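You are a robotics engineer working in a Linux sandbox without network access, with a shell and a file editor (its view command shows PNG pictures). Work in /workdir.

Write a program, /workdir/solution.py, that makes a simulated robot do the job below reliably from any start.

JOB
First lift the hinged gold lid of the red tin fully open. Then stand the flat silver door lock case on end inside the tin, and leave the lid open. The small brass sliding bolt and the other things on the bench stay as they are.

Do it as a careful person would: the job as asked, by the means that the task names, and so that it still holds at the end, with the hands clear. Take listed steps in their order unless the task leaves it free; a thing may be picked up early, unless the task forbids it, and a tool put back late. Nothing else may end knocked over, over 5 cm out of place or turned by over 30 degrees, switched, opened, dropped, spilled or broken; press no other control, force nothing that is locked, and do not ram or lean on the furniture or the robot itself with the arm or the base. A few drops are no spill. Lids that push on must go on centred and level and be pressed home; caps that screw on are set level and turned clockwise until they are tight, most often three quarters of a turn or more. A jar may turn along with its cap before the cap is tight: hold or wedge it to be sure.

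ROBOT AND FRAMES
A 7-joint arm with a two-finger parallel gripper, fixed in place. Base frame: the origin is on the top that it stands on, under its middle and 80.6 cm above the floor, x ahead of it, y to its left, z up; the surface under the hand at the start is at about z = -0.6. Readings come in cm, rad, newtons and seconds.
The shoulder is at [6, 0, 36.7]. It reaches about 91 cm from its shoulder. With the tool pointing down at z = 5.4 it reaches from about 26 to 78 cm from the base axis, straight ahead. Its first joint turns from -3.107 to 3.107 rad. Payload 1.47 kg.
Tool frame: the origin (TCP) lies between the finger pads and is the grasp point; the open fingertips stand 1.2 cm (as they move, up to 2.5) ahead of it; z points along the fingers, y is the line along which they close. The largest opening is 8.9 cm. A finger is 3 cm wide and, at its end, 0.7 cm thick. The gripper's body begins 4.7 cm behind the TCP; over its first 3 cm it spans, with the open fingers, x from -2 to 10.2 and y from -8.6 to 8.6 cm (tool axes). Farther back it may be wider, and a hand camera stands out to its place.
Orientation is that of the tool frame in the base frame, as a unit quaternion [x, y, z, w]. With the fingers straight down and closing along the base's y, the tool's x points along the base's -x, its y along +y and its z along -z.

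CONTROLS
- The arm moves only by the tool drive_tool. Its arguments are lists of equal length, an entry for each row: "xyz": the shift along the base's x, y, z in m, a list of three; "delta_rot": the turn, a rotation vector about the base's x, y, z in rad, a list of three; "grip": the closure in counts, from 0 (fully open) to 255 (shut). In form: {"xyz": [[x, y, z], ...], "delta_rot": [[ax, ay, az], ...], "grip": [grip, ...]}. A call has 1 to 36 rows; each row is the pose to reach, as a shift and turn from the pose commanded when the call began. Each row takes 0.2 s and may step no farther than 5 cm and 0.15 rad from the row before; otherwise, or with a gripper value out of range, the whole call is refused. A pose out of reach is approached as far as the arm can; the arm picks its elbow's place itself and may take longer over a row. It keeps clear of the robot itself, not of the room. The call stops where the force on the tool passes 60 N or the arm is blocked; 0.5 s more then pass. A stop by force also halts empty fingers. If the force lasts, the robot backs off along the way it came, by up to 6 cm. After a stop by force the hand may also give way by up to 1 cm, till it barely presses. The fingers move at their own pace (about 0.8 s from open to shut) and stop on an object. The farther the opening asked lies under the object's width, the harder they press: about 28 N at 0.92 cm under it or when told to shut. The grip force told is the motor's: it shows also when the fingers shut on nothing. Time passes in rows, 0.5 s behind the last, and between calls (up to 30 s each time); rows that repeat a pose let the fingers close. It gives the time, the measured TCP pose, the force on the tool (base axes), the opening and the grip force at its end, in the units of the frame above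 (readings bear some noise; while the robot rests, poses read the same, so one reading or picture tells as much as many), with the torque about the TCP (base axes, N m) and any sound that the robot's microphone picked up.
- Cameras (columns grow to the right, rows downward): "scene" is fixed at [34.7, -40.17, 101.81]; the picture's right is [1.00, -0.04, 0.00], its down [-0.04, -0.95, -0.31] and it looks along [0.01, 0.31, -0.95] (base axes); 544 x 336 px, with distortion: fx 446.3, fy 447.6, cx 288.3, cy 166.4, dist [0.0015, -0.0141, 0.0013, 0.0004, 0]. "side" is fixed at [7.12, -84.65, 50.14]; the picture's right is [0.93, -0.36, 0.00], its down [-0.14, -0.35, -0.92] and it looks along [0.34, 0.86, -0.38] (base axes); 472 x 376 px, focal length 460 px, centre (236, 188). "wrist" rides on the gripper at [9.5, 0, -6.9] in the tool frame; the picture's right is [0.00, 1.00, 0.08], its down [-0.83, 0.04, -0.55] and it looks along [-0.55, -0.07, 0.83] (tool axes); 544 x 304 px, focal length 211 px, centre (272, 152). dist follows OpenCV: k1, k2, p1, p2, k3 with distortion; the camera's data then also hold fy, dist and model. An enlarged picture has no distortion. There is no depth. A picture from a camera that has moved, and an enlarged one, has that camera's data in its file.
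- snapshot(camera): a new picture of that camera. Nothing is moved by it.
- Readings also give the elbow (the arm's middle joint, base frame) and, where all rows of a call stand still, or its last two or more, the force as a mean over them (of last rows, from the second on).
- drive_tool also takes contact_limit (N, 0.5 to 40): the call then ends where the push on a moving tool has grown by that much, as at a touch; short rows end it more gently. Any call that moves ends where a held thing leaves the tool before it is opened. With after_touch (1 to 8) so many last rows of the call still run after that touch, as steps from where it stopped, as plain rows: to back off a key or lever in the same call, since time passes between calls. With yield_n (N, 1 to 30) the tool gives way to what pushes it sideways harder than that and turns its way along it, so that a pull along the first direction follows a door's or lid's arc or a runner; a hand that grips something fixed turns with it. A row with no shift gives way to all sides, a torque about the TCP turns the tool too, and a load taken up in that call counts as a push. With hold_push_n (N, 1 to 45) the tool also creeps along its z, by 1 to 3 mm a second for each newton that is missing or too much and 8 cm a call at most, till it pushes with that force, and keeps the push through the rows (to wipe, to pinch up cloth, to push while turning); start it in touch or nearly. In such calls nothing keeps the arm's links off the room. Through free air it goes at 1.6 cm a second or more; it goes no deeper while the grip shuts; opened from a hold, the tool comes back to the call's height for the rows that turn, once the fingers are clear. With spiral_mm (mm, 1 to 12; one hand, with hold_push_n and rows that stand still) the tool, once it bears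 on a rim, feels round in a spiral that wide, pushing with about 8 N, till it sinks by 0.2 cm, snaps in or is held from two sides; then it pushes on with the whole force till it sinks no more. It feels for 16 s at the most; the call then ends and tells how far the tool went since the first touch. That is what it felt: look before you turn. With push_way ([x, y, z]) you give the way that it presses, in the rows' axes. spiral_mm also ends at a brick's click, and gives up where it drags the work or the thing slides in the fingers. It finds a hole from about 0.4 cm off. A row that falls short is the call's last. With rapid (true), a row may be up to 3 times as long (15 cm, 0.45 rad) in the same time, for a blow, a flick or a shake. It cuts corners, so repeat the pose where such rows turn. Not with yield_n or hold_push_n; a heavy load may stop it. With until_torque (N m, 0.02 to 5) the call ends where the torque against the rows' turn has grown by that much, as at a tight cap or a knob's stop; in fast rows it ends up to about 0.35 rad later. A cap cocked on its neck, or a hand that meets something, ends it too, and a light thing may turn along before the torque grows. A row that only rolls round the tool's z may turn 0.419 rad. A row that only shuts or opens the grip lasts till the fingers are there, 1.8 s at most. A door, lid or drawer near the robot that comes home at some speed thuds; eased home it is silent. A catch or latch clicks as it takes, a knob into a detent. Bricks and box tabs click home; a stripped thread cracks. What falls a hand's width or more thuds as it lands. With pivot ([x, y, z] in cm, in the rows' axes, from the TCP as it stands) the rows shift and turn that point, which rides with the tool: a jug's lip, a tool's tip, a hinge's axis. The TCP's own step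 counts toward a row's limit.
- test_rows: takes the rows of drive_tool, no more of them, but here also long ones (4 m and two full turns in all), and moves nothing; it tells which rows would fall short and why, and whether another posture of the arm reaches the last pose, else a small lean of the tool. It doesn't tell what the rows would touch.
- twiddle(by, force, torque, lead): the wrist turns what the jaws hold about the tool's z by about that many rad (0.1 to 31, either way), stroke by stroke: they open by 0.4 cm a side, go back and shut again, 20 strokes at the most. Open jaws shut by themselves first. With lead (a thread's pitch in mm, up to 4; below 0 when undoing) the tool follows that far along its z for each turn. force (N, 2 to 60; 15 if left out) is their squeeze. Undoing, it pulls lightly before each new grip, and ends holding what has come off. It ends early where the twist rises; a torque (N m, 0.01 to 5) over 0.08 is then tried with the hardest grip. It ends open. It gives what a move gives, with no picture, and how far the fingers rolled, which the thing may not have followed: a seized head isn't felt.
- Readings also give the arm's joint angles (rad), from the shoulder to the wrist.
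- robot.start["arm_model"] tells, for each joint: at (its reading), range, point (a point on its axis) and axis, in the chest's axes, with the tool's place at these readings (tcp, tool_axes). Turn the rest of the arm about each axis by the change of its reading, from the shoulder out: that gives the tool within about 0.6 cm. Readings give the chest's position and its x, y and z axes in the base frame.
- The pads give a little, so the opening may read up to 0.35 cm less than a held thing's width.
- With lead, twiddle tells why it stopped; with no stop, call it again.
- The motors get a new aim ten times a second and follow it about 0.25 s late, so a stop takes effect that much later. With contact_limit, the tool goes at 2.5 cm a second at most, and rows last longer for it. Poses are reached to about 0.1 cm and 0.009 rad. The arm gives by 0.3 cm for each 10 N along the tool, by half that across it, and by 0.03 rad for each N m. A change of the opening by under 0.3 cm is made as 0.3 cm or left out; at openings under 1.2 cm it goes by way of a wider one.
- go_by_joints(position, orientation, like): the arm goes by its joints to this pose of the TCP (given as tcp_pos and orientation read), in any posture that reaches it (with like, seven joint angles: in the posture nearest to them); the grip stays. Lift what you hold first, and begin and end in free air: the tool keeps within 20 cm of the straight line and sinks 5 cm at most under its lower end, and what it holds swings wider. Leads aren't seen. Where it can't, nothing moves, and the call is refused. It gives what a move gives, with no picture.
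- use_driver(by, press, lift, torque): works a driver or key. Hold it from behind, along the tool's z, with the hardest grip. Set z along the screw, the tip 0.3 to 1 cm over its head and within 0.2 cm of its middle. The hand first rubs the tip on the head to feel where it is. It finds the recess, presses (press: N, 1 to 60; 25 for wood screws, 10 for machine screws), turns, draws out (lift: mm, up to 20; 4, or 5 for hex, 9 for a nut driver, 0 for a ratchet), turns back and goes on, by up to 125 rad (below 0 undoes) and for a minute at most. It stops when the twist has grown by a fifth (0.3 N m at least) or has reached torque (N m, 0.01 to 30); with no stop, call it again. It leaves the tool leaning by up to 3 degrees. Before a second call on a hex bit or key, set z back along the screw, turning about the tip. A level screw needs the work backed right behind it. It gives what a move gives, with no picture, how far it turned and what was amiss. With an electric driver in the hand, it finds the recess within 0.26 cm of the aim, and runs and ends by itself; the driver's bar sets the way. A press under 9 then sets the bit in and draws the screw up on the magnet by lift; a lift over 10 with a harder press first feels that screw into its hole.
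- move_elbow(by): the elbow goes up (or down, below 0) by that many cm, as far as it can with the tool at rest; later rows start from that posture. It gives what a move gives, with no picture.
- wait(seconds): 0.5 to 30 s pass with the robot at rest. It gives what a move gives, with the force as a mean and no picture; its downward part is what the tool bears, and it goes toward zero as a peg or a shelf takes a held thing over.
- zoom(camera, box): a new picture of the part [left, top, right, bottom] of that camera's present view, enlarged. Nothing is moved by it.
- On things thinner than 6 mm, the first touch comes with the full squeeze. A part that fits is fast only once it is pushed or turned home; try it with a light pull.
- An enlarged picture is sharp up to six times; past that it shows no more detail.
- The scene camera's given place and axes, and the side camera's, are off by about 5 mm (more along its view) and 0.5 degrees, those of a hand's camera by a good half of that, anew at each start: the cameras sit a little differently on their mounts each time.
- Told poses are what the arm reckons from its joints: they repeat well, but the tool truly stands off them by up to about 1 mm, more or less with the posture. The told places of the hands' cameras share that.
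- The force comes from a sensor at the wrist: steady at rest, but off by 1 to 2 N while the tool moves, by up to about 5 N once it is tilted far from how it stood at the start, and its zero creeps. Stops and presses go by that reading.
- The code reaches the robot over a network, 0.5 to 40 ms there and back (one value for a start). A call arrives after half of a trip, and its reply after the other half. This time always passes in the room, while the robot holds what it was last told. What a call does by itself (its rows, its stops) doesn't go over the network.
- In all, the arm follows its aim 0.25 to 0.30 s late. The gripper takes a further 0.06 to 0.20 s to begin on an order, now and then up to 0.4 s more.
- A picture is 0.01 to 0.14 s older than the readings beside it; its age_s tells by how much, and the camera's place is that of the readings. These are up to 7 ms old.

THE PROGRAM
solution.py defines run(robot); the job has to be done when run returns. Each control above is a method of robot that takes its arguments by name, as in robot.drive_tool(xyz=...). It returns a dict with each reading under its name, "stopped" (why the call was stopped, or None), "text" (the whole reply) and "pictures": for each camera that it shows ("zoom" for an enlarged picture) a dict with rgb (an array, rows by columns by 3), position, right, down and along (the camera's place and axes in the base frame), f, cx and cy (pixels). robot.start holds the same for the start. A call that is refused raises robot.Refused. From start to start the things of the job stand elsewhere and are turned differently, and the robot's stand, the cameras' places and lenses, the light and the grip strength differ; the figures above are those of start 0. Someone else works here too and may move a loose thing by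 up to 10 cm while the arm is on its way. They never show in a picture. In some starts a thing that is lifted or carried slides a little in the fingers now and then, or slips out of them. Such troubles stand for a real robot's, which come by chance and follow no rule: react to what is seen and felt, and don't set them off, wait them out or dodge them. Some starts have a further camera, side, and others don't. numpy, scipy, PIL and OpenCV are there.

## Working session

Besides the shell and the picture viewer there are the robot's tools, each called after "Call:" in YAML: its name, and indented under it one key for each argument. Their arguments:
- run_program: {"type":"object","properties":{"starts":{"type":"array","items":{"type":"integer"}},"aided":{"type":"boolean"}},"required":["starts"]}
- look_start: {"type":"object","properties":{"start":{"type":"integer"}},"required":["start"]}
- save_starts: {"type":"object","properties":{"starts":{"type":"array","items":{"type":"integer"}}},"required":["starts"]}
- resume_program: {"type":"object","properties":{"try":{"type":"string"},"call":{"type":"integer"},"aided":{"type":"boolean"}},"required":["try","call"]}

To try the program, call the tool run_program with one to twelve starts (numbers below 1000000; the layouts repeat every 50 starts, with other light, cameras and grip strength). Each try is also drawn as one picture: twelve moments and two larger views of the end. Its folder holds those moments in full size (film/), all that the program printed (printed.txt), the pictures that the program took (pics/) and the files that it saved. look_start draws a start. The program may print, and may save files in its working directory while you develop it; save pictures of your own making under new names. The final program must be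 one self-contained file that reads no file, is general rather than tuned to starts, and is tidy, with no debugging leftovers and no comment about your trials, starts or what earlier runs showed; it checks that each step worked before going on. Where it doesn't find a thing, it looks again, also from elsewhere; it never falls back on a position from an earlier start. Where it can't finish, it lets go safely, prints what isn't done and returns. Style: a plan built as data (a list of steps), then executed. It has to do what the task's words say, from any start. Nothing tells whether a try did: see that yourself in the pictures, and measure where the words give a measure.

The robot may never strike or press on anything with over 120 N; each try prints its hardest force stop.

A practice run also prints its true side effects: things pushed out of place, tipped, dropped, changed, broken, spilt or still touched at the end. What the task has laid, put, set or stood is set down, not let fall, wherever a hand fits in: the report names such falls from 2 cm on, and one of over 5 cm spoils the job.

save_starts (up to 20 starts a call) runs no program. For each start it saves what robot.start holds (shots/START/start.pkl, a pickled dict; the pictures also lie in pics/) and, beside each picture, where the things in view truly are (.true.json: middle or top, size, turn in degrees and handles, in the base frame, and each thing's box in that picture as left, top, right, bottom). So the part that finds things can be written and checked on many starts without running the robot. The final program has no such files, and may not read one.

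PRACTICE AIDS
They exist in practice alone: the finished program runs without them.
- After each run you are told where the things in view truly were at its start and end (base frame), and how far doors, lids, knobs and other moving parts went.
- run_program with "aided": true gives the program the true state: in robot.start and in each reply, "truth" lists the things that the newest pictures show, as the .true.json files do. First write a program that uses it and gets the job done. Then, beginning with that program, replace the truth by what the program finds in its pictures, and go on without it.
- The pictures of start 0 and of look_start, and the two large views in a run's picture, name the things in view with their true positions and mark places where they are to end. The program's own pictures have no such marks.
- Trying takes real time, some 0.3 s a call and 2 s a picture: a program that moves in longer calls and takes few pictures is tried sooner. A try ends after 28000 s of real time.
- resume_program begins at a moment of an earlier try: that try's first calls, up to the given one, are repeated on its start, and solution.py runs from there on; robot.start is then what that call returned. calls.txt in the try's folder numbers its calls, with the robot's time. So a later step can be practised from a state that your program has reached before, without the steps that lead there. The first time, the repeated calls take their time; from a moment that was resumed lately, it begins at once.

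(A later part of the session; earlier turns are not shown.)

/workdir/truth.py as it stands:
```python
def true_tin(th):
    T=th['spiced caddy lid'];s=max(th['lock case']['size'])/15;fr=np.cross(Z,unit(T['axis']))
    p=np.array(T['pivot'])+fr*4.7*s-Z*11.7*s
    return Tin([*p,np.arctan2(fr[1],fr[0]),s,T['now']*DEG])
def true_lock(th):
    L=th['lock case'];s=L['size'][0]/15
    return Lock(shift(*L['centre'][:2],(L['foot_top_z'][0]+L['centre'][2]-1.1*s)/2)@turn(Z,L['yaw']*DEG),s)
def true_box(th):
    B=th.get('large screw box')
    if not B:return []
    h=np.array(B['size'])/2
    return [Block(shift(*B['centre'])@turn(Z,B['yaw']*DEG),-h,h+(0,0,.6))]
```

Call:
run_program:
  starts: [40,41,42,43,44,45,46,47,48,49]

```text
start 40: the program ran to its end; ended at 240 s after 155 calls; force stops 0; side effects: none; picture: runs/041_start40/film.png
truly, at the start (base frame, cm): spiced caddy lid middle [19.6, -60.2, 12.3], turned to 9.5 degrees (shut 0.0, open 105.0); lock case middle [45.6, -53.6, 0.2], turned -46.0 degrees; grinding disc middle [49.7, -38.8, 8.6], turned -28.0 degrees; bolt knob middle [31.6, -38.5, 0.2], slid to -0.0 (shut 0.0, open 2.8); blue clamp jaw middle [25.4, -33.2, 0.1], slid to -3.64 (shut -3.6, open 11.4); gauge fence middle [33.0, -26.1, 1.0], slid to 0.0 (shut 0.0, open 7.5); barrel bolt middle [31.8, -39.0, -0.1], turned -62.0 degrees
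truly, at the end (base frame, cm): spiced caddy lid middle [24.5, -64.7, 16.0], turned to 105.0 degrees (shut 0.0, open 105.0); lock case middle [19.6, -60.1, 6.4], turned -130.0 degrees; inside of the spiced caddy top [19.5, -60.5, -0.8], turned -130.0 degrees; spiced tea caddy middle [19.5, -60.5, 5.0], turned -130.0 degrees; lock latch middle [17.5, -63.0, 4.5], slid to 0.23 (shut 0.0, open 1.1); bolt knob middle [31.6, -38.5, 0.2], slid to -0.0 (shut 0.0, open 2.8); barrel bolt middle [31.8, -39.0, -0.1], turned -62.0 degrees; digital caliper middle [11.0, -39.6, -0.5], turned -112.0 degrees; blue clamp jaw middle [25.4, -33.2, 0.1], slid to -3.64 (shut -3.6, open 11.4); caliper jaw middle [14.5, -34.4, -0.3], slid to -0.0 (shut 0.0, open 11.0); door spindle middle [40.9, -57.7, -0.6], turned -45.0 degrees; door spindle middle [40.8, -62.8, -0.6], turned -21.0 degrees; sliding clamp middle [24.3, -34.9, 0.1], turned -90.0 degrees; grinding disc middle [49.7, -38.8, 8.6], turned -28.0 degrees; gauge fence middle [33.0, -26.1, 1.0], slid to 0.0 (shut 0.0, open 7.5); large screw box middle [50.7, -40.6, 3.7], turned -50.0 degrees
truly, parts that move: spiced caddy lid turns from 0 (shut) to 105 (open) degrees: 9.5 at the start, 8.5 to 105 on the way, 105 at the end; bolt knob slides from 0 (shut) to 28 (open) mm: -0 at the start, -0 to -0 on the way, -0 at the end; blue clamp jaw slides from -36 (shut) to 114 (open) mm: -36.4 at the start, -36.4 to -36.4 on the way, -36.4 at the end; gauge fence slides from 0 (shut) to 75 (open) mm: 0 at the start, 0 to 0 on the way, 0 at the end; strap hinge leaf turns from 0 (shut) to 175 (open) degrees: -0 at the start, -0 to -0 on the way, -0 at the end; bevel tongue turns from 0 (shut) to 90 (open) degrees: 0 at the start, 0 to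 0 on the way, 0 at the end; red clamp jaw slides from -36 (shut) to 114 (open) mm: -36.4 at the start, -36.4 to -36.4 on the way, -36.4 at the end; steel butt hinge leaf turns from 0 (shut) to 175 (open) degrees: -0 at the start, -0 to -0 on the way, -0 at the end
Done: the lid is open and the lock case stands in the tin.

start 41: the program ran to its end; ended at 250 s after 165 calls; force stops 0; side effects: none; picture: runs/041_start41/film.png
truly, at the start (base frame, cm): spiced caddy lid middle [59.0, 9.4, 11.4], turned to -0.0 degrees (shut 0.0, open 105.0); lock case middle [55.8, 51.8, 0.7], turned 43.0 degrees; inside of the spiced caddy top [58.9, 9.4, -0.2], turned 119.0 degrees; digital caliper middle [43.3, 17.6, 0.1], turned 5.0 degrees; caliper jaw middle [37.1, 18.3, 0.4], slid to -0.0 (shut 0.0, open 11.0); spiced tea caddy middle [58.9, 9.4, 5.3], turned 119.0 degrees; sliding clamp middle [43.0, 30.8, 0.6], turned 8.0 degrees; blue clamp jaw middle [41.3, 31.7, 0.6], slid to -3.41 (shut -3.4, open 10.7); top leg of the rule middle [17.3, 17.5, 0.9], turned to 0.0 degrees (shut 0.0, open 180.0); third leg of the rule middle [17.3, 17.5, 0.5], turned to 0.0 degrees (shut 0.0, open 180.0); second leg of the rule middle [17.3, 17.5, 0.2], turned to 0.0 degrees (shut 0.0, open 180.0); bolt knob middle [44.7, 40.9, 1.0], slid to -0.0 (shut 0.0, open 3.1); folding rule middle [17.3, 17.5, -0.2], turned 5.0 degrees; barrel bolt middle [45.3, 41.1, 0.6], turned 22.0 degrees
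truly, at the end (base frame, cm): spiced caddy lid middle [53.4, 6.4, 15.6], turned to 105.0 degrees (shut 0.0, open 105.0); lock case middle [59.8, 8.1, 7.4], turned 119.0 degrees; inside of the spiced caddy top [58.8, 9.4, -0.2], turned 119.0 degrees; lock latch middle [58.1, 10.6, 4.9], slid to -0.0 (shut 0.0, open 1.1); spiced tea caddy middle [58.8, 9.4, 5.3], turned 119.0 degrees; digital caliper middle [43.3, 17.6, 0.1], turned 5.0 degrees; caliper jaw middle [37.1, 18.3, 0.4], slid to -0.0 (shut 0.0, open 11.0); blue clamp jaw middle [41.3, 31.7, 0.6], slid to -3.41 (shut -3.4, open 10.7); sliding clamp middle [43.0, 30.8, 0.6], turned 8.0 degrees
truly, parts that move: spiced caddy lid turns from 0 (shut) to 105 (open) degrees: -0 at the start, -0 to 105 on the way, 105 at the end; caliper jaw slides from 0 (shut) to 110 (open) mm: -0 at the start, -0 to -0 on the way, -0 at the end; blue clamp jaw slides from -34 (shut) to 107 (open) mm: -34.1 at the start, -34.1 to -34.1 on the way, -34.1 at the end; top leg of the rule turns from 0 (shut) to 180 (open) degrees: 0 at the start, 0 to 0 on the way, 0 at the end; third leg of the rule turns from 0 (shut) to 180 (open) degrees: 0 at the start, 0 to 0 on the way, 0 at the end; second leg of the rule turns from 0 (shut) to 180 (open) degrees: 0 at the start, 0 to 0 on the way, 0 at the end; bolt knob slides from 0 (shut) to 31 (open) mm: -0 at the start, -0 to -0 on the way, -0 at the end; gauge fence slides from 0 (shut) to 86 (open) mm: 0 at the start, 0 to 0 on the way, 0 at the end
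Done: the lid is open and the lock case stands in the tin.

start 42: the program ran to its end; ended at 346 s after 236 calls; force stops 0; side effects: none; picture: runs/041_start42/film.png
truly, at the start (base frame, cm): spiced caddy lid middle [11.4, -60.2, 12.1], turned to -0.0 degrees (shut 0.0, open 105.0); lock case middle [40.8, -57.7, 0.9], turned -55.0 degrees
truly, at the end (base frame, cm): spiced caddy lid middle [9.9, -53.1, 16.5], turned to 105.0 degrees (shut 0.0, open 105.0); lock case middle [12.0, -60.7, 7.8], turned 94.0 degrees; inside of the spiced caddy top [11.3, -59.4, 0.0], turned 13.0 degrees; lock latch middle [11.5, -57.6, 5.3], slid to -0.0 (shut 0.0, open 1.1); spiced tea caddy middle [11.3, -59.4, 5.7], turned 13.0 degrees; bolt knob middle [27.4, -46.6, 1.1], slid to -0.0 (shut 0.0, open 3.1); barrel bolt middle [27.7, -47.1, 0.7], turned -60.0 degrees; digital caliper middle [11.0, -39.6, 0.3], turned -95.0 degrees; door spindle middle [36.1, -66.0, 0.2], turned -28.0 degrees; door spindle middle [37.3, -61.3, 0.2], turned -55.0 degrees; caliper jaw middle [12.8, -33.6, 0.5], slid to -0.0 (shut 0.0, open 11.0); blue clamp jaw middle [23.3, -35.2, 0.8], slid to -3.64 (shut -3.6, open 11.4); sliding clamp middle [22.1, -36.8, 0.8], turned -95.0 degrees; gauge fence middle [31.2, -33.7, 2.0], slid to 0.0 (shut 0.0, open 8.4)
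truly, parts that move: spiced caddy lid turns from 0 (shut) to 105 (open) degrees: -0 at the start, -0 to 105 on the way, 105 at the end; caliper jaw slides from 0 (shut) to 110 (open) mm: -0 at the start, -0 to -0 on the way, -0 at the end; blue clamp jaw slides from -36 (shut) to 114 (open) mm: -36.4 at the start, -36.4 to -36.4 on the way, -36.4 at the end; bolt knob slides from 0 (shut) to 31 (open) mm: -0 at the start, -0 to -0 on the way, -0 at the end; gauge fence slides from 0 (shut) to 84 (open) mm: 0 at the start, 0 to 0 on the way, 0 at the end; steel butt hinge leaf turns from 0 (shut) to 175 (open) degrees: -0 at the start, -0 to -0 on the way, -0 at the end; bevel tongue turns from 0 (shut) to 90 (open) degrees: 0 at the start, 0 to 0 on the way, 0 at the end; strap hinge leaf turns from 0 (shut) to 175 (open) degrees: -0 at the start, -0 to -0 on the way, -0 at the end
Could not pick up the lock case: the lock case does not sit in the fingers as it should
Done: the lid is open and the lock case stands in the tin.

start 43: the program ran to its end; ended at 356 s after 240 calls; force stops 0; side effects: none; picture: runs/041_start43/film.png
truly, at the start (base frame, cm): spiced caddy lid middle [41.3, -37.5, 11.5], turned to -0.0 degrees (shut 0.0, open 105.0); lock case middle [70.4, -5.5, 0.7], turned -8.0 degrees; inside of the spiced caddy top [41.3, -37.4, -0.2], turned -39.0 degrees; spiced tea caddy middle [41.3, -37.4, 5.3], turned -39.0 degrees; digital caliper middle [32.7, -15.6, 0.1], turned -50.0 degrees; caliper jaw middle [29.8, -10.0, 0.3], slid to -0.0 (shut 0.0, open 11.0); blue clamp jaw middle [41.5, -2.4, 0.5], slid to -3.38 (shut -3.4, open 10.6)
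truly, at the end (base frame, cm): spiced caddy lid middle [45.2, -32.5, 15.7], turned to 105.0 degrees (shut 0.0, open 105.0); lock case middle [39.9, -36.4, 7.4], turned -37.0 degrees; inside of the spiced caddy top [41.2, -37.2, -0.2], turned -40.0 degrees; lock latch middle [42.5, -38.0, 4.9], slid to -0.0 (shut 0.0, open 1.1); spiced tea caddy middle [41.2, -37.2, 5.3], turned -40.0 degrees; digital caliper middle [32.7, -15.6, 0.1], turned -50.0 degrees; caliper jaw middle [29.8, -10.0, 0.3], slid to -0.0 (shut 0.0, open 11.0)
truly, parts that move: spiced caddy lid turns from 0 (shut) to 105 (open) degrees: -0 at the start, -0 to 105 on the way, 105 at the end; caliper jaw slides from 0 (shut) to 110 (open) mm: -0 at the start, -0 to -0 on the way, -0 at the end; blue clamp jaw slides from -34 (shut) to 106 (open) mm: -33.8 at the start, -33.8 to -33.8 on the way, -33.8 at the end; bolt knob slides from 0 (shut) to 30 (open) mm: -0 at the start, -0 to -0 on the way, -0 at the end; gauge fence slides from 0 (shut) to 81 (open) mm: 0 at the start, 0 to 0 on the way, 0 at the end; strap hinge leaf turns from 0 (shut) to 175 (open) degrees: -0 at the start, -0 to -0 on the way, -0 at the end; lock latch slides from 0 (shut) to 11 (open) mm: -0 at the start, -0 to -0 on the way, -0 at the end; top leg of the rule turns from 0 (shut) to 180 (open) degrees: 0 at the start, 0 to 0 on the way, 0 at the end
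Could not open the lid fully: the swing was stopped
Could not pick up the lock case: the lock case does not sit in the fingers as it should
Done: the lid is open and the lock case stands in the tin.

start 44: the program ran to its end; ended at 239 s after 161 calls; force stops 0; side effects: none; picture: runs/041_start44/film.png
truly, at the start (base frame, cm): spiced caddy lid middle [25.5, -53.7, 11.9], turned to -0.0 degrees (shut 0.0, open 105.0); lock case middle [45.4, -48.4, 0.6], turned -45.0 degrees; gauge fence middle [35.8, -24.7, 1.4], slid to 0.0 (shut 0.0, open 7.5); pencil gauge middle [35.8, -21.9, 1.3], turned -90.0 degrees; grinding disc middle [56.4, -37.4, 9.3], turned -48.0 degrees; blue clamp jaw middle [25.6, -29.0, 0.4], slid to -3.25 (shut -3.3, open 10.2); sliding clamp middle [24.6, -30.6, 0.4], turned -89.0 degrees; strap hinge leaf middle [42.7, -17.7, -0.4], turned to -0.0 degrees (shut 0.0, open 175.0); strap hinge middle [38.4, -12.8, -0.4], turned -49.0 degrees
truly, at the end (base frame, cm): spiced caddy lid middle [31.4, -50.3, 16.3], turned to 105.0 degrees (shut 0.0, open 105.0); lock case middle [25.6, -53.1, 6.7], turned -62.0 degrees; inside of the spiced caddy top [25.7, -53.4, -0.4], turned -62.0 degrees; spiced tea caddy middle [25.7, -53.4, 5.4], turned -62.0 degrees; lock latch middle [27.5, -56.0, 4.9], slid to 0.22 (shut 0.0, open 1.1); bolt knob middle [31.5, -38.5, 0.7], slid to -0.0 (shut 0.0, open 2.9); barrel bolt middle [31.8, -39.0, 0.3], turned -58.0 degrees; door spindle middle [42.2, -53.6, -0.2], turned -38.0 degrees; door spindle middle [41.3, -59.4, -0.2], turned -13.0 degrees; digital caliper middle [12.0, -33.6, -0.1], turned -108.0 degrees; blue clamp jaw middle [25.6, -29.0, 0.4], slid to -3.25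 (shut -3.3, open 10.2); caliper jaw middle [15.1, -28.1, 0.1], slid to -0.0 (shut 0.0, open 11.0); sliding clamp middle [24.6, -30.6, 0.4], turned -89.0 degrees; gauge fence middle [35.8, -24.7, 1.4], slid to 0.0 (shut 0.0, open 7.5); grinding disc middle [56.4, -37.4, 9.3], turned -48.0 degrees; pencil gauge middle [35.8, -21.9, 1.3], turned -90.0 degrees
truly, parts that move: spiced caddy lid turns from 0 (shut) to 105 (open) degrees: -0 at the start, -0 to 105 on the way, 105 at the end; gauge fence slides from 0 (shut) to 75 (open) mm: 0 at the start, 0 to 0 on the way, 0 at the end; blue clamp jaw slides from -33 (shut) to 102 (open) mm: -32.5 at the start, -32.5 to -32.5 on the way, -32.5 at the end; strap hinge leaf turns from 0 (shut) to 175 (open) degrees: -0 at the start, -0 to -0 on the way, -0 at the end; bolt knob slides from 0 (shut) to 29 (open) mm: -0 at the start, -0 to -0 on the way, -0 at the end; lock latch slides from 0 (shut) to 11 (open) mm: -0 at the start, -0 to 2.2 on the way, 2.2 at the end; bevel tongue turns from 0 (shut) to 90 (open) degrees: 0 at the start, 0 to 0 on the way, 0 at the end; steel butt hinge leaf turns from 0 (shut) to 175 (open) degrees: -0 at the start, -0 to -0 on the way, -0 at the end
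Done: the lid is open and the lock case stands in the tin.

start 45: the program ran to its end; ended at 235 s after 161 calls; force stops 0; side effects: none; picture: runs/041_start45/film.png
truly, at the start (base frame, cm): spiced caddy lid middle [6.6, -37.8, 12.1], turned to 9.5 degrees (shut 0.0, open 105.0); lock case middle [48.9, -45.9, 0.5], turned -50.0 degrees; grinding disc middle [54.3, -31.2, 8.6], turned -33.0 degrees; gauge fence middle [35.6, -18.8, 1.3], slid to 0.0 (shut 0.0, open 7.6); pencil gauge middle [36.1, -16.0, 1.3], turned -100.0 degrees; masking film roll middle [60.6, -9.2, 6.8], turned -86.0 degrees; strap hinge leaf middle [49.1, -15.9, -0.5], turned to -0.0 degrees (shut 0.0, open 175.0); strap hinge middle [44.0, -11.0, -0.5], turned -44.0 degrees; large screw box middle [55.2, -33.1, 3.9], turned -55.0 degrees; blue clamp jaw middle [28.2, -27.3, 0.3], slid to -3.26 (shut -3.3, open 10.3); steel butt hinge leaf middle [48.5, -5.7, -0.5], turned to -0.0 degrees (shut 0.0, open 175.0); sliding clamp middle [27.3, -28.8, 0.3], turned -86.0 degrees; steel butt hinge middle [46.2, -2.6, -0.5], turned -54.0 degrees; bevel tongue middle [32.5, -0.2, 1.3], turned to 0.0 degrees (shut 0.0, open 90.0); bolt knob middle [38.9, -39.0, 0.6], slid to -0.0 (shut 0.0, open 2.8); backing pad middle [61.9, -18.8, 0.6], turned -86.0 degrees
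truly, at the end (base frame, cm): spiced caddy lid middle [6.9, -44.2, 15.5], turned to 105.0 degrees (shut 0.0, open 105.0); lock case middle [6.1, -36.6, 7.2], turned -94.0 degrees; inside of the spiced caddy top [6.6, -38.0, -0.4], turned -177.0 degrees; spiced tea caddy middle [6.6, -38.0, 5.1], turned -177.0 degrees; lock latch middle [6.1, -39.6, 4.7], slid to -0.0 (shut 0.0, open 1.1); digital caliper middle [15.8, -31.6, -0.1], turned -99.0 degrees; caliper jaw middle [18.1, -25.8, 0.1], slid to -0.0 (shut 0.0, open 11.0); sliding clamp middle [27.3, -28.8, 0.3], turned -86.0 degrees; blue clamp jaw middle [28.2, -27.3, 0.3], slid to -3.26 (shut -3.3, open 10.3); gauge fence middle [35.6, -18.8, 1.3], slid to 0.0 (shut 0.0, open 7.6); top leg of the rule middle [15.4, -6.6, 0.6], turned to 0.0 degrees (shut 0.0, open 180.0); third leg of the rule middle [15.4, -6.6, 0.3], turned to 0.0 degrees (shut 0.0, open 180.0); second leg of the rule middle [15.4, -6.6, -0.1], turned to 0.0 degrees (shut 0.0, open 180.0); folding rule middle [15.4, -6.6, -0.5], turned -86.0 degrees; pencil gauge middle [36.1, -16.0, 1.3], turned -100.0 degrees; bolt knob middle [38.9, -39.0, 0.6], slid to -0.0 (shut 0.0, open 2.8)
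truly, parts that move: spiced caddy lid turns from 0 (shut) to 105 (open) degrees: 9.5 at the start, 9.5 to 105 on the way, 105 at the end; gauge fence slides from 0 (shut) to 76 (open) mm: 0 at the start, 0 to 0 on the way, 0 at the end; strap hinge leaf turns from 0 (shut) to 175 (open) degrees: -0 at the start, -0 to -0 on the way, -0 at the end; blue clamp jaw slides from -33 (shut) to 103 (open) mm: -32.6 at the start, -32.6 to -32.6 on the way, -32.6 at the end; steel butt hinge leaf turns from 0 (shut) to 175 (open) degrees: -0 at the start, -0 to -0 on the way, -0 at the end; bevel tongue turns from 0 (shut) to 90 (open) degrees: 0 at the start, 0 to 0 on the way, 0 at the end; bolt knob slides from 0 (shut) to 28 (open) mm: -0 at the start, -0 to -0 on the way, -0 at the end; caliper jaw slides from 0 (shut) to 110 (open) mm: -0 at the start, -0 to -0 on the way, -0 at the end
Done: the lid is open and the lock case stands in the tin.

start 46: the program ran to its end; ended at 142 s after 109 calls; force stops 0; side effects: none; picture: runs/041_start46/film.png
truly, at the start (base frame, cm): spiced caddy lid middle [28.2, -45.3, 11.6], turned to 14.8 degrees (shut 0.0, open 105.0); lock case middle [43.9, -48.4, 0.4], turned -54.0 degrees; inside of the spiced caddy top [28.1, -45.3, -0.4], turned -95.0 degrees; spiced tea caddy middle [28.1, -45.3, 4.7], turned -95.0 degrees; digital caliper middle [12.7, -32.5, -0.1], turned -96.0 degrees; caliper jaw middle [14.6, -26.5, 0.1], slid to -0.0 (shut 0.0, open 11.0); blue clamp jaw middle [25.4, -27.0, 0.4], slid to -3.64 (shut -3.6, open 11.4)
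truly, at the end (base frame, cm): spiced caddy lid middle [34.0, -45.6, 14.4], turned to 105.0 degrees (shut 0.0, open 105.0); lock case middle [43.9, -48.4, 0.4], turned -54.0 degrees; inside of the spiced caddy top [28.2, -45.2, -0.4], turned -94.0 degrees; gauge fence middle [32.8, -22.3, 1.6], slid to 0.0 (shut 0.0, open 8.6); pencil gauge middle [33.0, -19.1, 1.5], turned -93.0 degrees; strap hinge leaf middle [40.5, -21.7, -0.4], turned to -0.0 degrees (shut 0.0, open 175.0); grinding disc middle [52.7, -40.5, 9.0], turned -31.0 degrees; bolt knob middle [34.4, -36.9, 0.6], slid to -0.0 (shut 0.0, open 2.9); strap hinge middle [43.1, -14.8, -0.4], turned -110.0 degrees; blue clamp jaw middle [25.4, -27.0, 0.4], slid to -3.64 (shut -3.6, open 11.4); barrel bolt middle [34.7, -37.3, 0.3], turned -49.0 degrees; sliding clamp middle [24.2, -28.6, 0.4], turned -93.0 degrees; steel butt hinge leaf middle [42.1, -9.9, -0.4], turned to -0.0 degrees (shut 0.0, open 175.0); masking film roll middle [59.7, -13.4, 6.2], turned -93.0 degrees; large screw box middle [53.7, -42.5, 4.1], turned -53.0 degrees; spiced tea caddy middle [28.2, -45.2, 4.7], turned -94.0 degrees
truly, parts that move: spiced caddy lid turns from 0 (shut) to 105 (open) degrees: 14.8 at the start, 14.8 to 105 on the way, 105 at the end; caliper jaw slides from 0 (shut) to 110 (open) mm: -0 at the start, -0 to -0 on the way, -0 at the end; blue clamp jaw slides from -36 (shut) to 114 (open) mm: -36.4 at the start, -36.4 to -36.4 on the way, -36.4 at the end; bolt knob slides from 0 (shut) to 29 (open) mm: -0 at the start, -0 to -0 on the way, -0 at the end; gauge fence slides from 0 (shut) to 86 (open) mm: 0 at the start, 0 to 0 on the way, 0 at the end; strap hinge leaf turns from 0 (shut) to 175 (open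) degrees: -0 at the start, -0 to -0 on the way, -0 at the end; steel butt hinge leaf turns from 0 (shut) to 175 (open) degrees: -0 at the start, -0 to -0 on the way, -0 at the end; bevel tongue turns from 0 (shut) to 90 (open) degrees: 0 at the start, 0 to 0 on the way, 0 at the end
Could not pick up the lock case: there is no room for the hand
Could not make room beside the lock case: the hand finds no clear way there
Could not pick up the lock case: there is no room for the hand
Could not make room beside the lock case: the hand finds no clear way there
Could not pick up the lock case: there is no room for the hand
Could not make room beside the lock case: the hand finds no clear way there
Could not pick up the lock case: there is no room for the hand
Could not make room beside the lock case: the hand finds no clear way there
Could not pick up the lock case: there is no room for the hand
Could not make room beside the lock case: the hand finds no clear way there
Could not pick up the lock case: there is no room for the hand
Could not make room beside the lock case: the hand finds no clear way there
Could not pick up the lock case: there is no room for the hand
Could not make room beside the lock case: the hand finds no clear way there
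Could not pick up the lock case: there is no room for the hand
Could not make room beside the lock case: the hand finds no clear way there
Could not pick up the lock case: there is no room for the hand
Not done: make room beside the lock case; pick up the lock case; stand the lock case in the tin

start 47: the program ran to its end; ended at 239 s after 153 calls; force stops 0; side effects: none; picture: runs/041_start47/film.png
truly, at the start (base frame, cm): spiced caddy lid middle [12.8, -57.4, 12.6], turned to 11.4 degrees (shut 0.0, open 105.0); lock case middle [46.1, -48.5, 0.3], turned -53.0 degrees
truly, at the end (base frame, cm): spiced caddy lid middle [6.2, -58.3, 16.0], turned to 105.0 degrees (shut 0.0, open 105.0); lock case middle [12.8, -57.4, 6.6], turned 100.0 degrees; inside of the spiced caddy top [12.6, -57.1, -0.6], turned 101.0 degrees; lock latch middle [11.9, -54.0, 4.7], slid to 0.1 (shut 0.0, open 1.1); spiced tea caddy middle [12.6, -57.1, 5.2], turned 101.0 degrees; door spindle middle [41.0, -57.9, -0.4], turned -18.0 degrees; door spindle middle [42.7, -52.9, -0.4], turned -53.0 degrees; digital caliper middle [13.4, -31.5, -0.3], turned -98.0 degrees; bolt knob middle [38.3, -36.3, 0.5], slid to -0.0 (shut 0.0, open 3.1); barrel bolt middle [37.9, -36.7, 0.1], turned -137.0 degrees; blue clamp jaw middle [27.9, -28.9, 0.2], slid to -3.47 (shut -3.5, open 10.9); caliper jaw middle [15.5, -25.7, -0.1], slid to -0.0 (shut 0.0, open 11.0)
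truly, parts that move: spiced caddy lid turns from 0 (shut) to 105 (open) degrees: 11.4 at the start, 11.1 to 105 on the way, 105 at the end; blue clamp jaw slides from -35 (shut) to 109 (open) mm: -34.7 at the start, -34.7 to -34.7 on the way, -34.7 at the end; gauge fence slides from 0 (shut) to 81 (open) mm: 0 at the start, 0 to 0 on the way, 0 at the end; bolt knob slides from 0 (shut) to 31 (open) mm: -0 at the start, -0 to -0 on the way, -0 at the end; strap hinge leaf turns from 0 (shut) to 175 (open) degrees: -0 at the start, -0 to -0 on the way, -0 at the end; steel butt hinge leaf turns from 0 (shut) to 175 (open) degrees: -0 at the start, -0 to -0 on the way, -0 at the end; bevel tongue turns from 0 (shut) to 90 (open) degrees: 0 at the start, 0 to 0 on the way, 0 at the end; red clamp jaw slides from -35 (shut) to 109 (open) mm: -34.7 at the start, -34.7 to -34.7 on the way, -34.7 at the end
Done: the lid is open and the lock case stands in the tin.

start 48: the program ran to its end; ended at 269 s after 183 calls; force stops 0; side effects: none; picture: runs/041_start48/film.png
truly, at the start (base frame, cm): spiced caddy lid middle [2.5, -59.0, 11.9], turned to -0.0 degrees (shut 0.0, open 105.0); lock case middle [41.4, -58.2, 0.4], turned -57.0 degrees; gauge fence middle [31.7, -30.5, 1.3], slid to 0.0 (shut 0.0, open 7.9); pencil gauge middle [31.0, -27.6, 1.2], turned -76.0 degrees; sliding clamp middle [23.0, -40.3, 0.2], turned -71.0 degrees; blue clamp jaw middle [23.5, -38.4, 0.2], slid to -3.57 (shut -3.6, open 11.2); bolt knob middle [31.6, -43.4, 0.4], slid to -0.0 (shut 0.0, open 2.8)
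truly, at the end (base frame, cm): spiced caddy lid middle [-1.4, -64.3, 16.4], turned to 105.0 degrees (shut 0.0, open 105.0); lock case middle [3.8, -59.8, 7.6], turned 81.0 degrees; inside of the spiced caddy top [2.5, -58.9, -0.6], turned 145.0 degrees; lock latch middle [1.4, -57.8, 4.8], slid to -0.0 (shut 0.0, open 1.2); spiced tea caddy middle [2.5, -58.9, 5.3], turned 145.0 degrees; digital caliper middle [9.5, -39.1, -0.3], turned -93.0 degrees; caliper jaw middle [11.0, -33.0, -0.1], slid to -0.0 (shut 0.0, open 11.0); blue clamp jaw middle [23.5, -38.4, 0.2], slid to -3.57 (shut -3.6, open 11.2); sliding clamp middle [23.0, -40.3, 0.2], turned -71.0 degrees; bolt knob middle [31.6, -43.4, 0.4], slid to -0.0 (shut 0.0, open 2.8); barrel bolt middle [31.7, -43.9, 0.0], turned -78.0 degrees; gauge fence middle [31.7, -30.5, 1.3], slid to 0.0 (shut 0.0, open 7.9); door spindle middle [37.4, -61.5, -0.4], turned -57.0 degrees; door spindle middle [35.4, -66.9, -0.4], turned -23.0 degrees; pencil gauge middle [31.0, -27.6, 1.2], turned -76.0 degrees
truly, parts that move: spiced caddy lid turns from 0 (shut) to 105 (open) degrees: -0 at the start, -0 to 105 on the way, 105 at the end; gauge fence slides from 0 (shut) to 79 (open) mm: 0 at the start, 0 to 0 on the way, 0 at the end; blue clamp jaw slides from -36 (shut) to 112 (open) mm: -35.7 at the start, -35.7 to -35.7 on the way, -35.7 at the end; bolt knob slides from 0 (shut) to 28 (open) mm: -0 at the start, -0 to -0 on the way, -0 at the end; bevel tongue turns from 0 (shut) to 90 (open) degrees: 0 at the start, 0 to 0 on the way, 0 at the end; steel butt hinge leaf turns from 0 (shut) to 175 (open) degrees: -0 at the start, -0 to -0 on the way, -0 at the end; red clamp jaw slides from -36 (shut) to 112 (open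) mm: -35.7 at the start, -35.7 to -35.7 on the way, -35.7 at the end; brass butt hinge leaf turns from 0 (shut) to 175 (open) degrees: -0 at the start, -0 to -0 on the way, -0 at the end
Done: the lid is open and the lock case stands in the tin.

start 49: the program ran to its end; ended at 304 s after 207 calls; force stops 0; side effects: none; picture: runs/041_start49/film.png
truly, at the start (base frame, cm): spiced caddy lid middle [7.4, -56.8, 11.8], turned to -0.0 degrees (shut 0.0, open 105.0); lock case middle [47.2, -51.2, 0.3], turned -40.0 degrees; bolt knob middle [35.5, -41.3, 0.5], slid to -0.0 (shut 0.0, open 3.2); blue clamp jaw middle [27.2, -31.8, 0.1], slid to -3.42 (shut -3.4, open 10.7); barrel bolt middle [35.4, -41.9, 0.1], turned -93.0 degrees; spiced tea caddy middle [7.4, -56.7, 5.2], turned 9.0 degrees; digital caliper middle [12.8, -37.3, -0.4], turned -67.0 degrees; sliding clamp middle [26.2, -33.4, 0.1], turned -88.0 degrees; caliper jaw middle [11.6, -31.2, -0.2], slid to -0.0 (shut 0.0, open 11.0)
truly, at the end (base frame, cm): spiced caddy lid middle [6.3, -50.2, 16.4], turned to 105.0 degrees (shut 0.0, open 105.0); lock case middle [7.5, -57.0, 6.6], turned 97.0 degrees; inside of the spiced caddy top [7.4, -56.7, -0.7], turned 10.0 degrees; lock latch middle [6.7, -53.5, 4.7], slid to 0.23 (shut 0.0, open 1.2); spiced tea caddy middle [7.4, -56.7, 5.2], turned 10.0 degrees; digital caliper middle [12.8, -37.3, -0.4], turned -67.0 degrees; caliper jaw middle [11.6, -31.2, -0.2], slid to -0.0 (shut 0.0, open 11.0); bolt knob middle [35.5, -41.3, 0.5], slid to -0.0 (shut 0.0, open 3.2); barrel bolt middle [35.4, -41.9, 0.1], turned -93.0 degrees; blue clamp jaw middle [27.2, -31.8, 0.1], slid to -3.42 (shut -3.4, open 10.7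)
truly, parts that move: spiced caddy lid turns from 0 (shut) to 105 (open) degrees: -0 at the start, -0 to 105 on the way, 105 at the end; bolt knob slides from 0 (shut) to 32 (open) mm: -0 at the start, -0 to -0 on the way, -0 at the end; blue clamp jaw slides from -34 (shut) to 107 (open) mm: -34.2 at the start, -34.2 to -34.2 on the way, -34.2 at the end; caliper jaw slides from 0 (shut) to 110 (open) mm: -0 at the start, -0 to -0 on the way, -0 at the end; gauge fence slides from 0 (shut) to 85 (open) mm: 0 at the start, 0 to 0 on the way, 0 at the end; bevel tongue turns from 0 (shut) to 90 (open) degrees: 0 at the start, 0 to 0 on the way, 0 at the end; red clamp jaw slides from -34 (shut) to 107 (open) mm: -34.2 at the start, -34.2 to -34.2 on the way, -34.2 at the end; steel butt hinge leaf turns from 0 (shut) to 175 (open) degrees: -0 at the start, -0 to -0 on the way, -0 at the end
Could not pick up the lock case: the lock case is not where it was
Done: the lid is open and the lock case stands in the tin.
```

View /workdir/runs/041_start46/film.png

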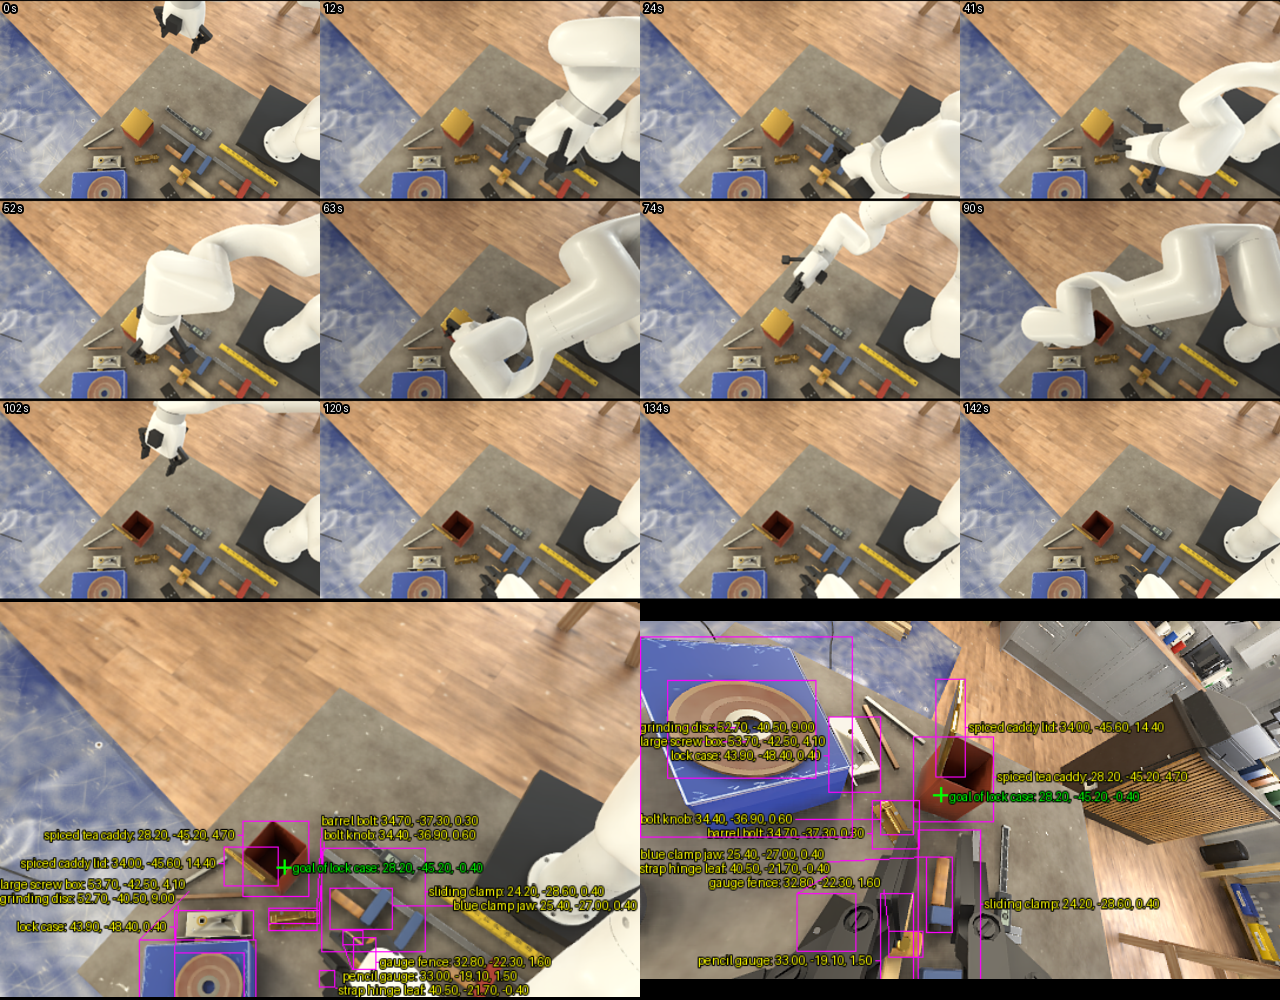

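View /workdir/runs/041_start48/film.png

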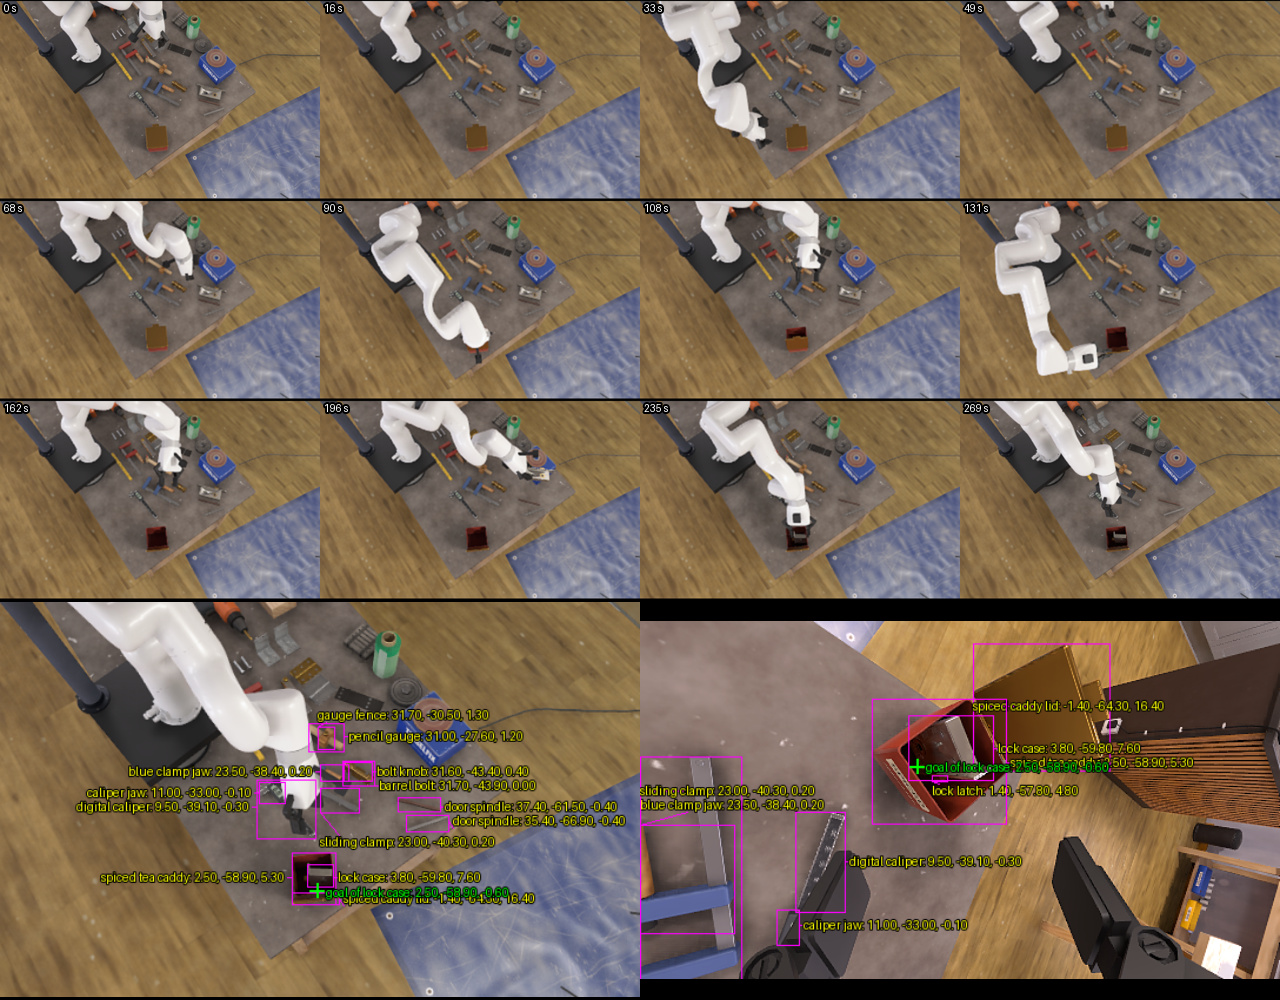

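```bash
cd /workdir && wc -l src/*.py && cat mk.sh
```

```text
  119 src/a_geometry.py
  305 src/b_arm.py
  172 src/c_view.py
  167 src/d_things.py
  153 src/e_find.py
  269 src/f_plans.py
  443 src/g_job.py
 1628 total
#!/bin/sh
# mk.sh [final]
if [ "$1" = final ]; then cat src/[a-g]_*.py > solution.py; else cat src/[a-g]_*.py truth.py dev_log.py > solution.py; fi
python -c "import solution"
```

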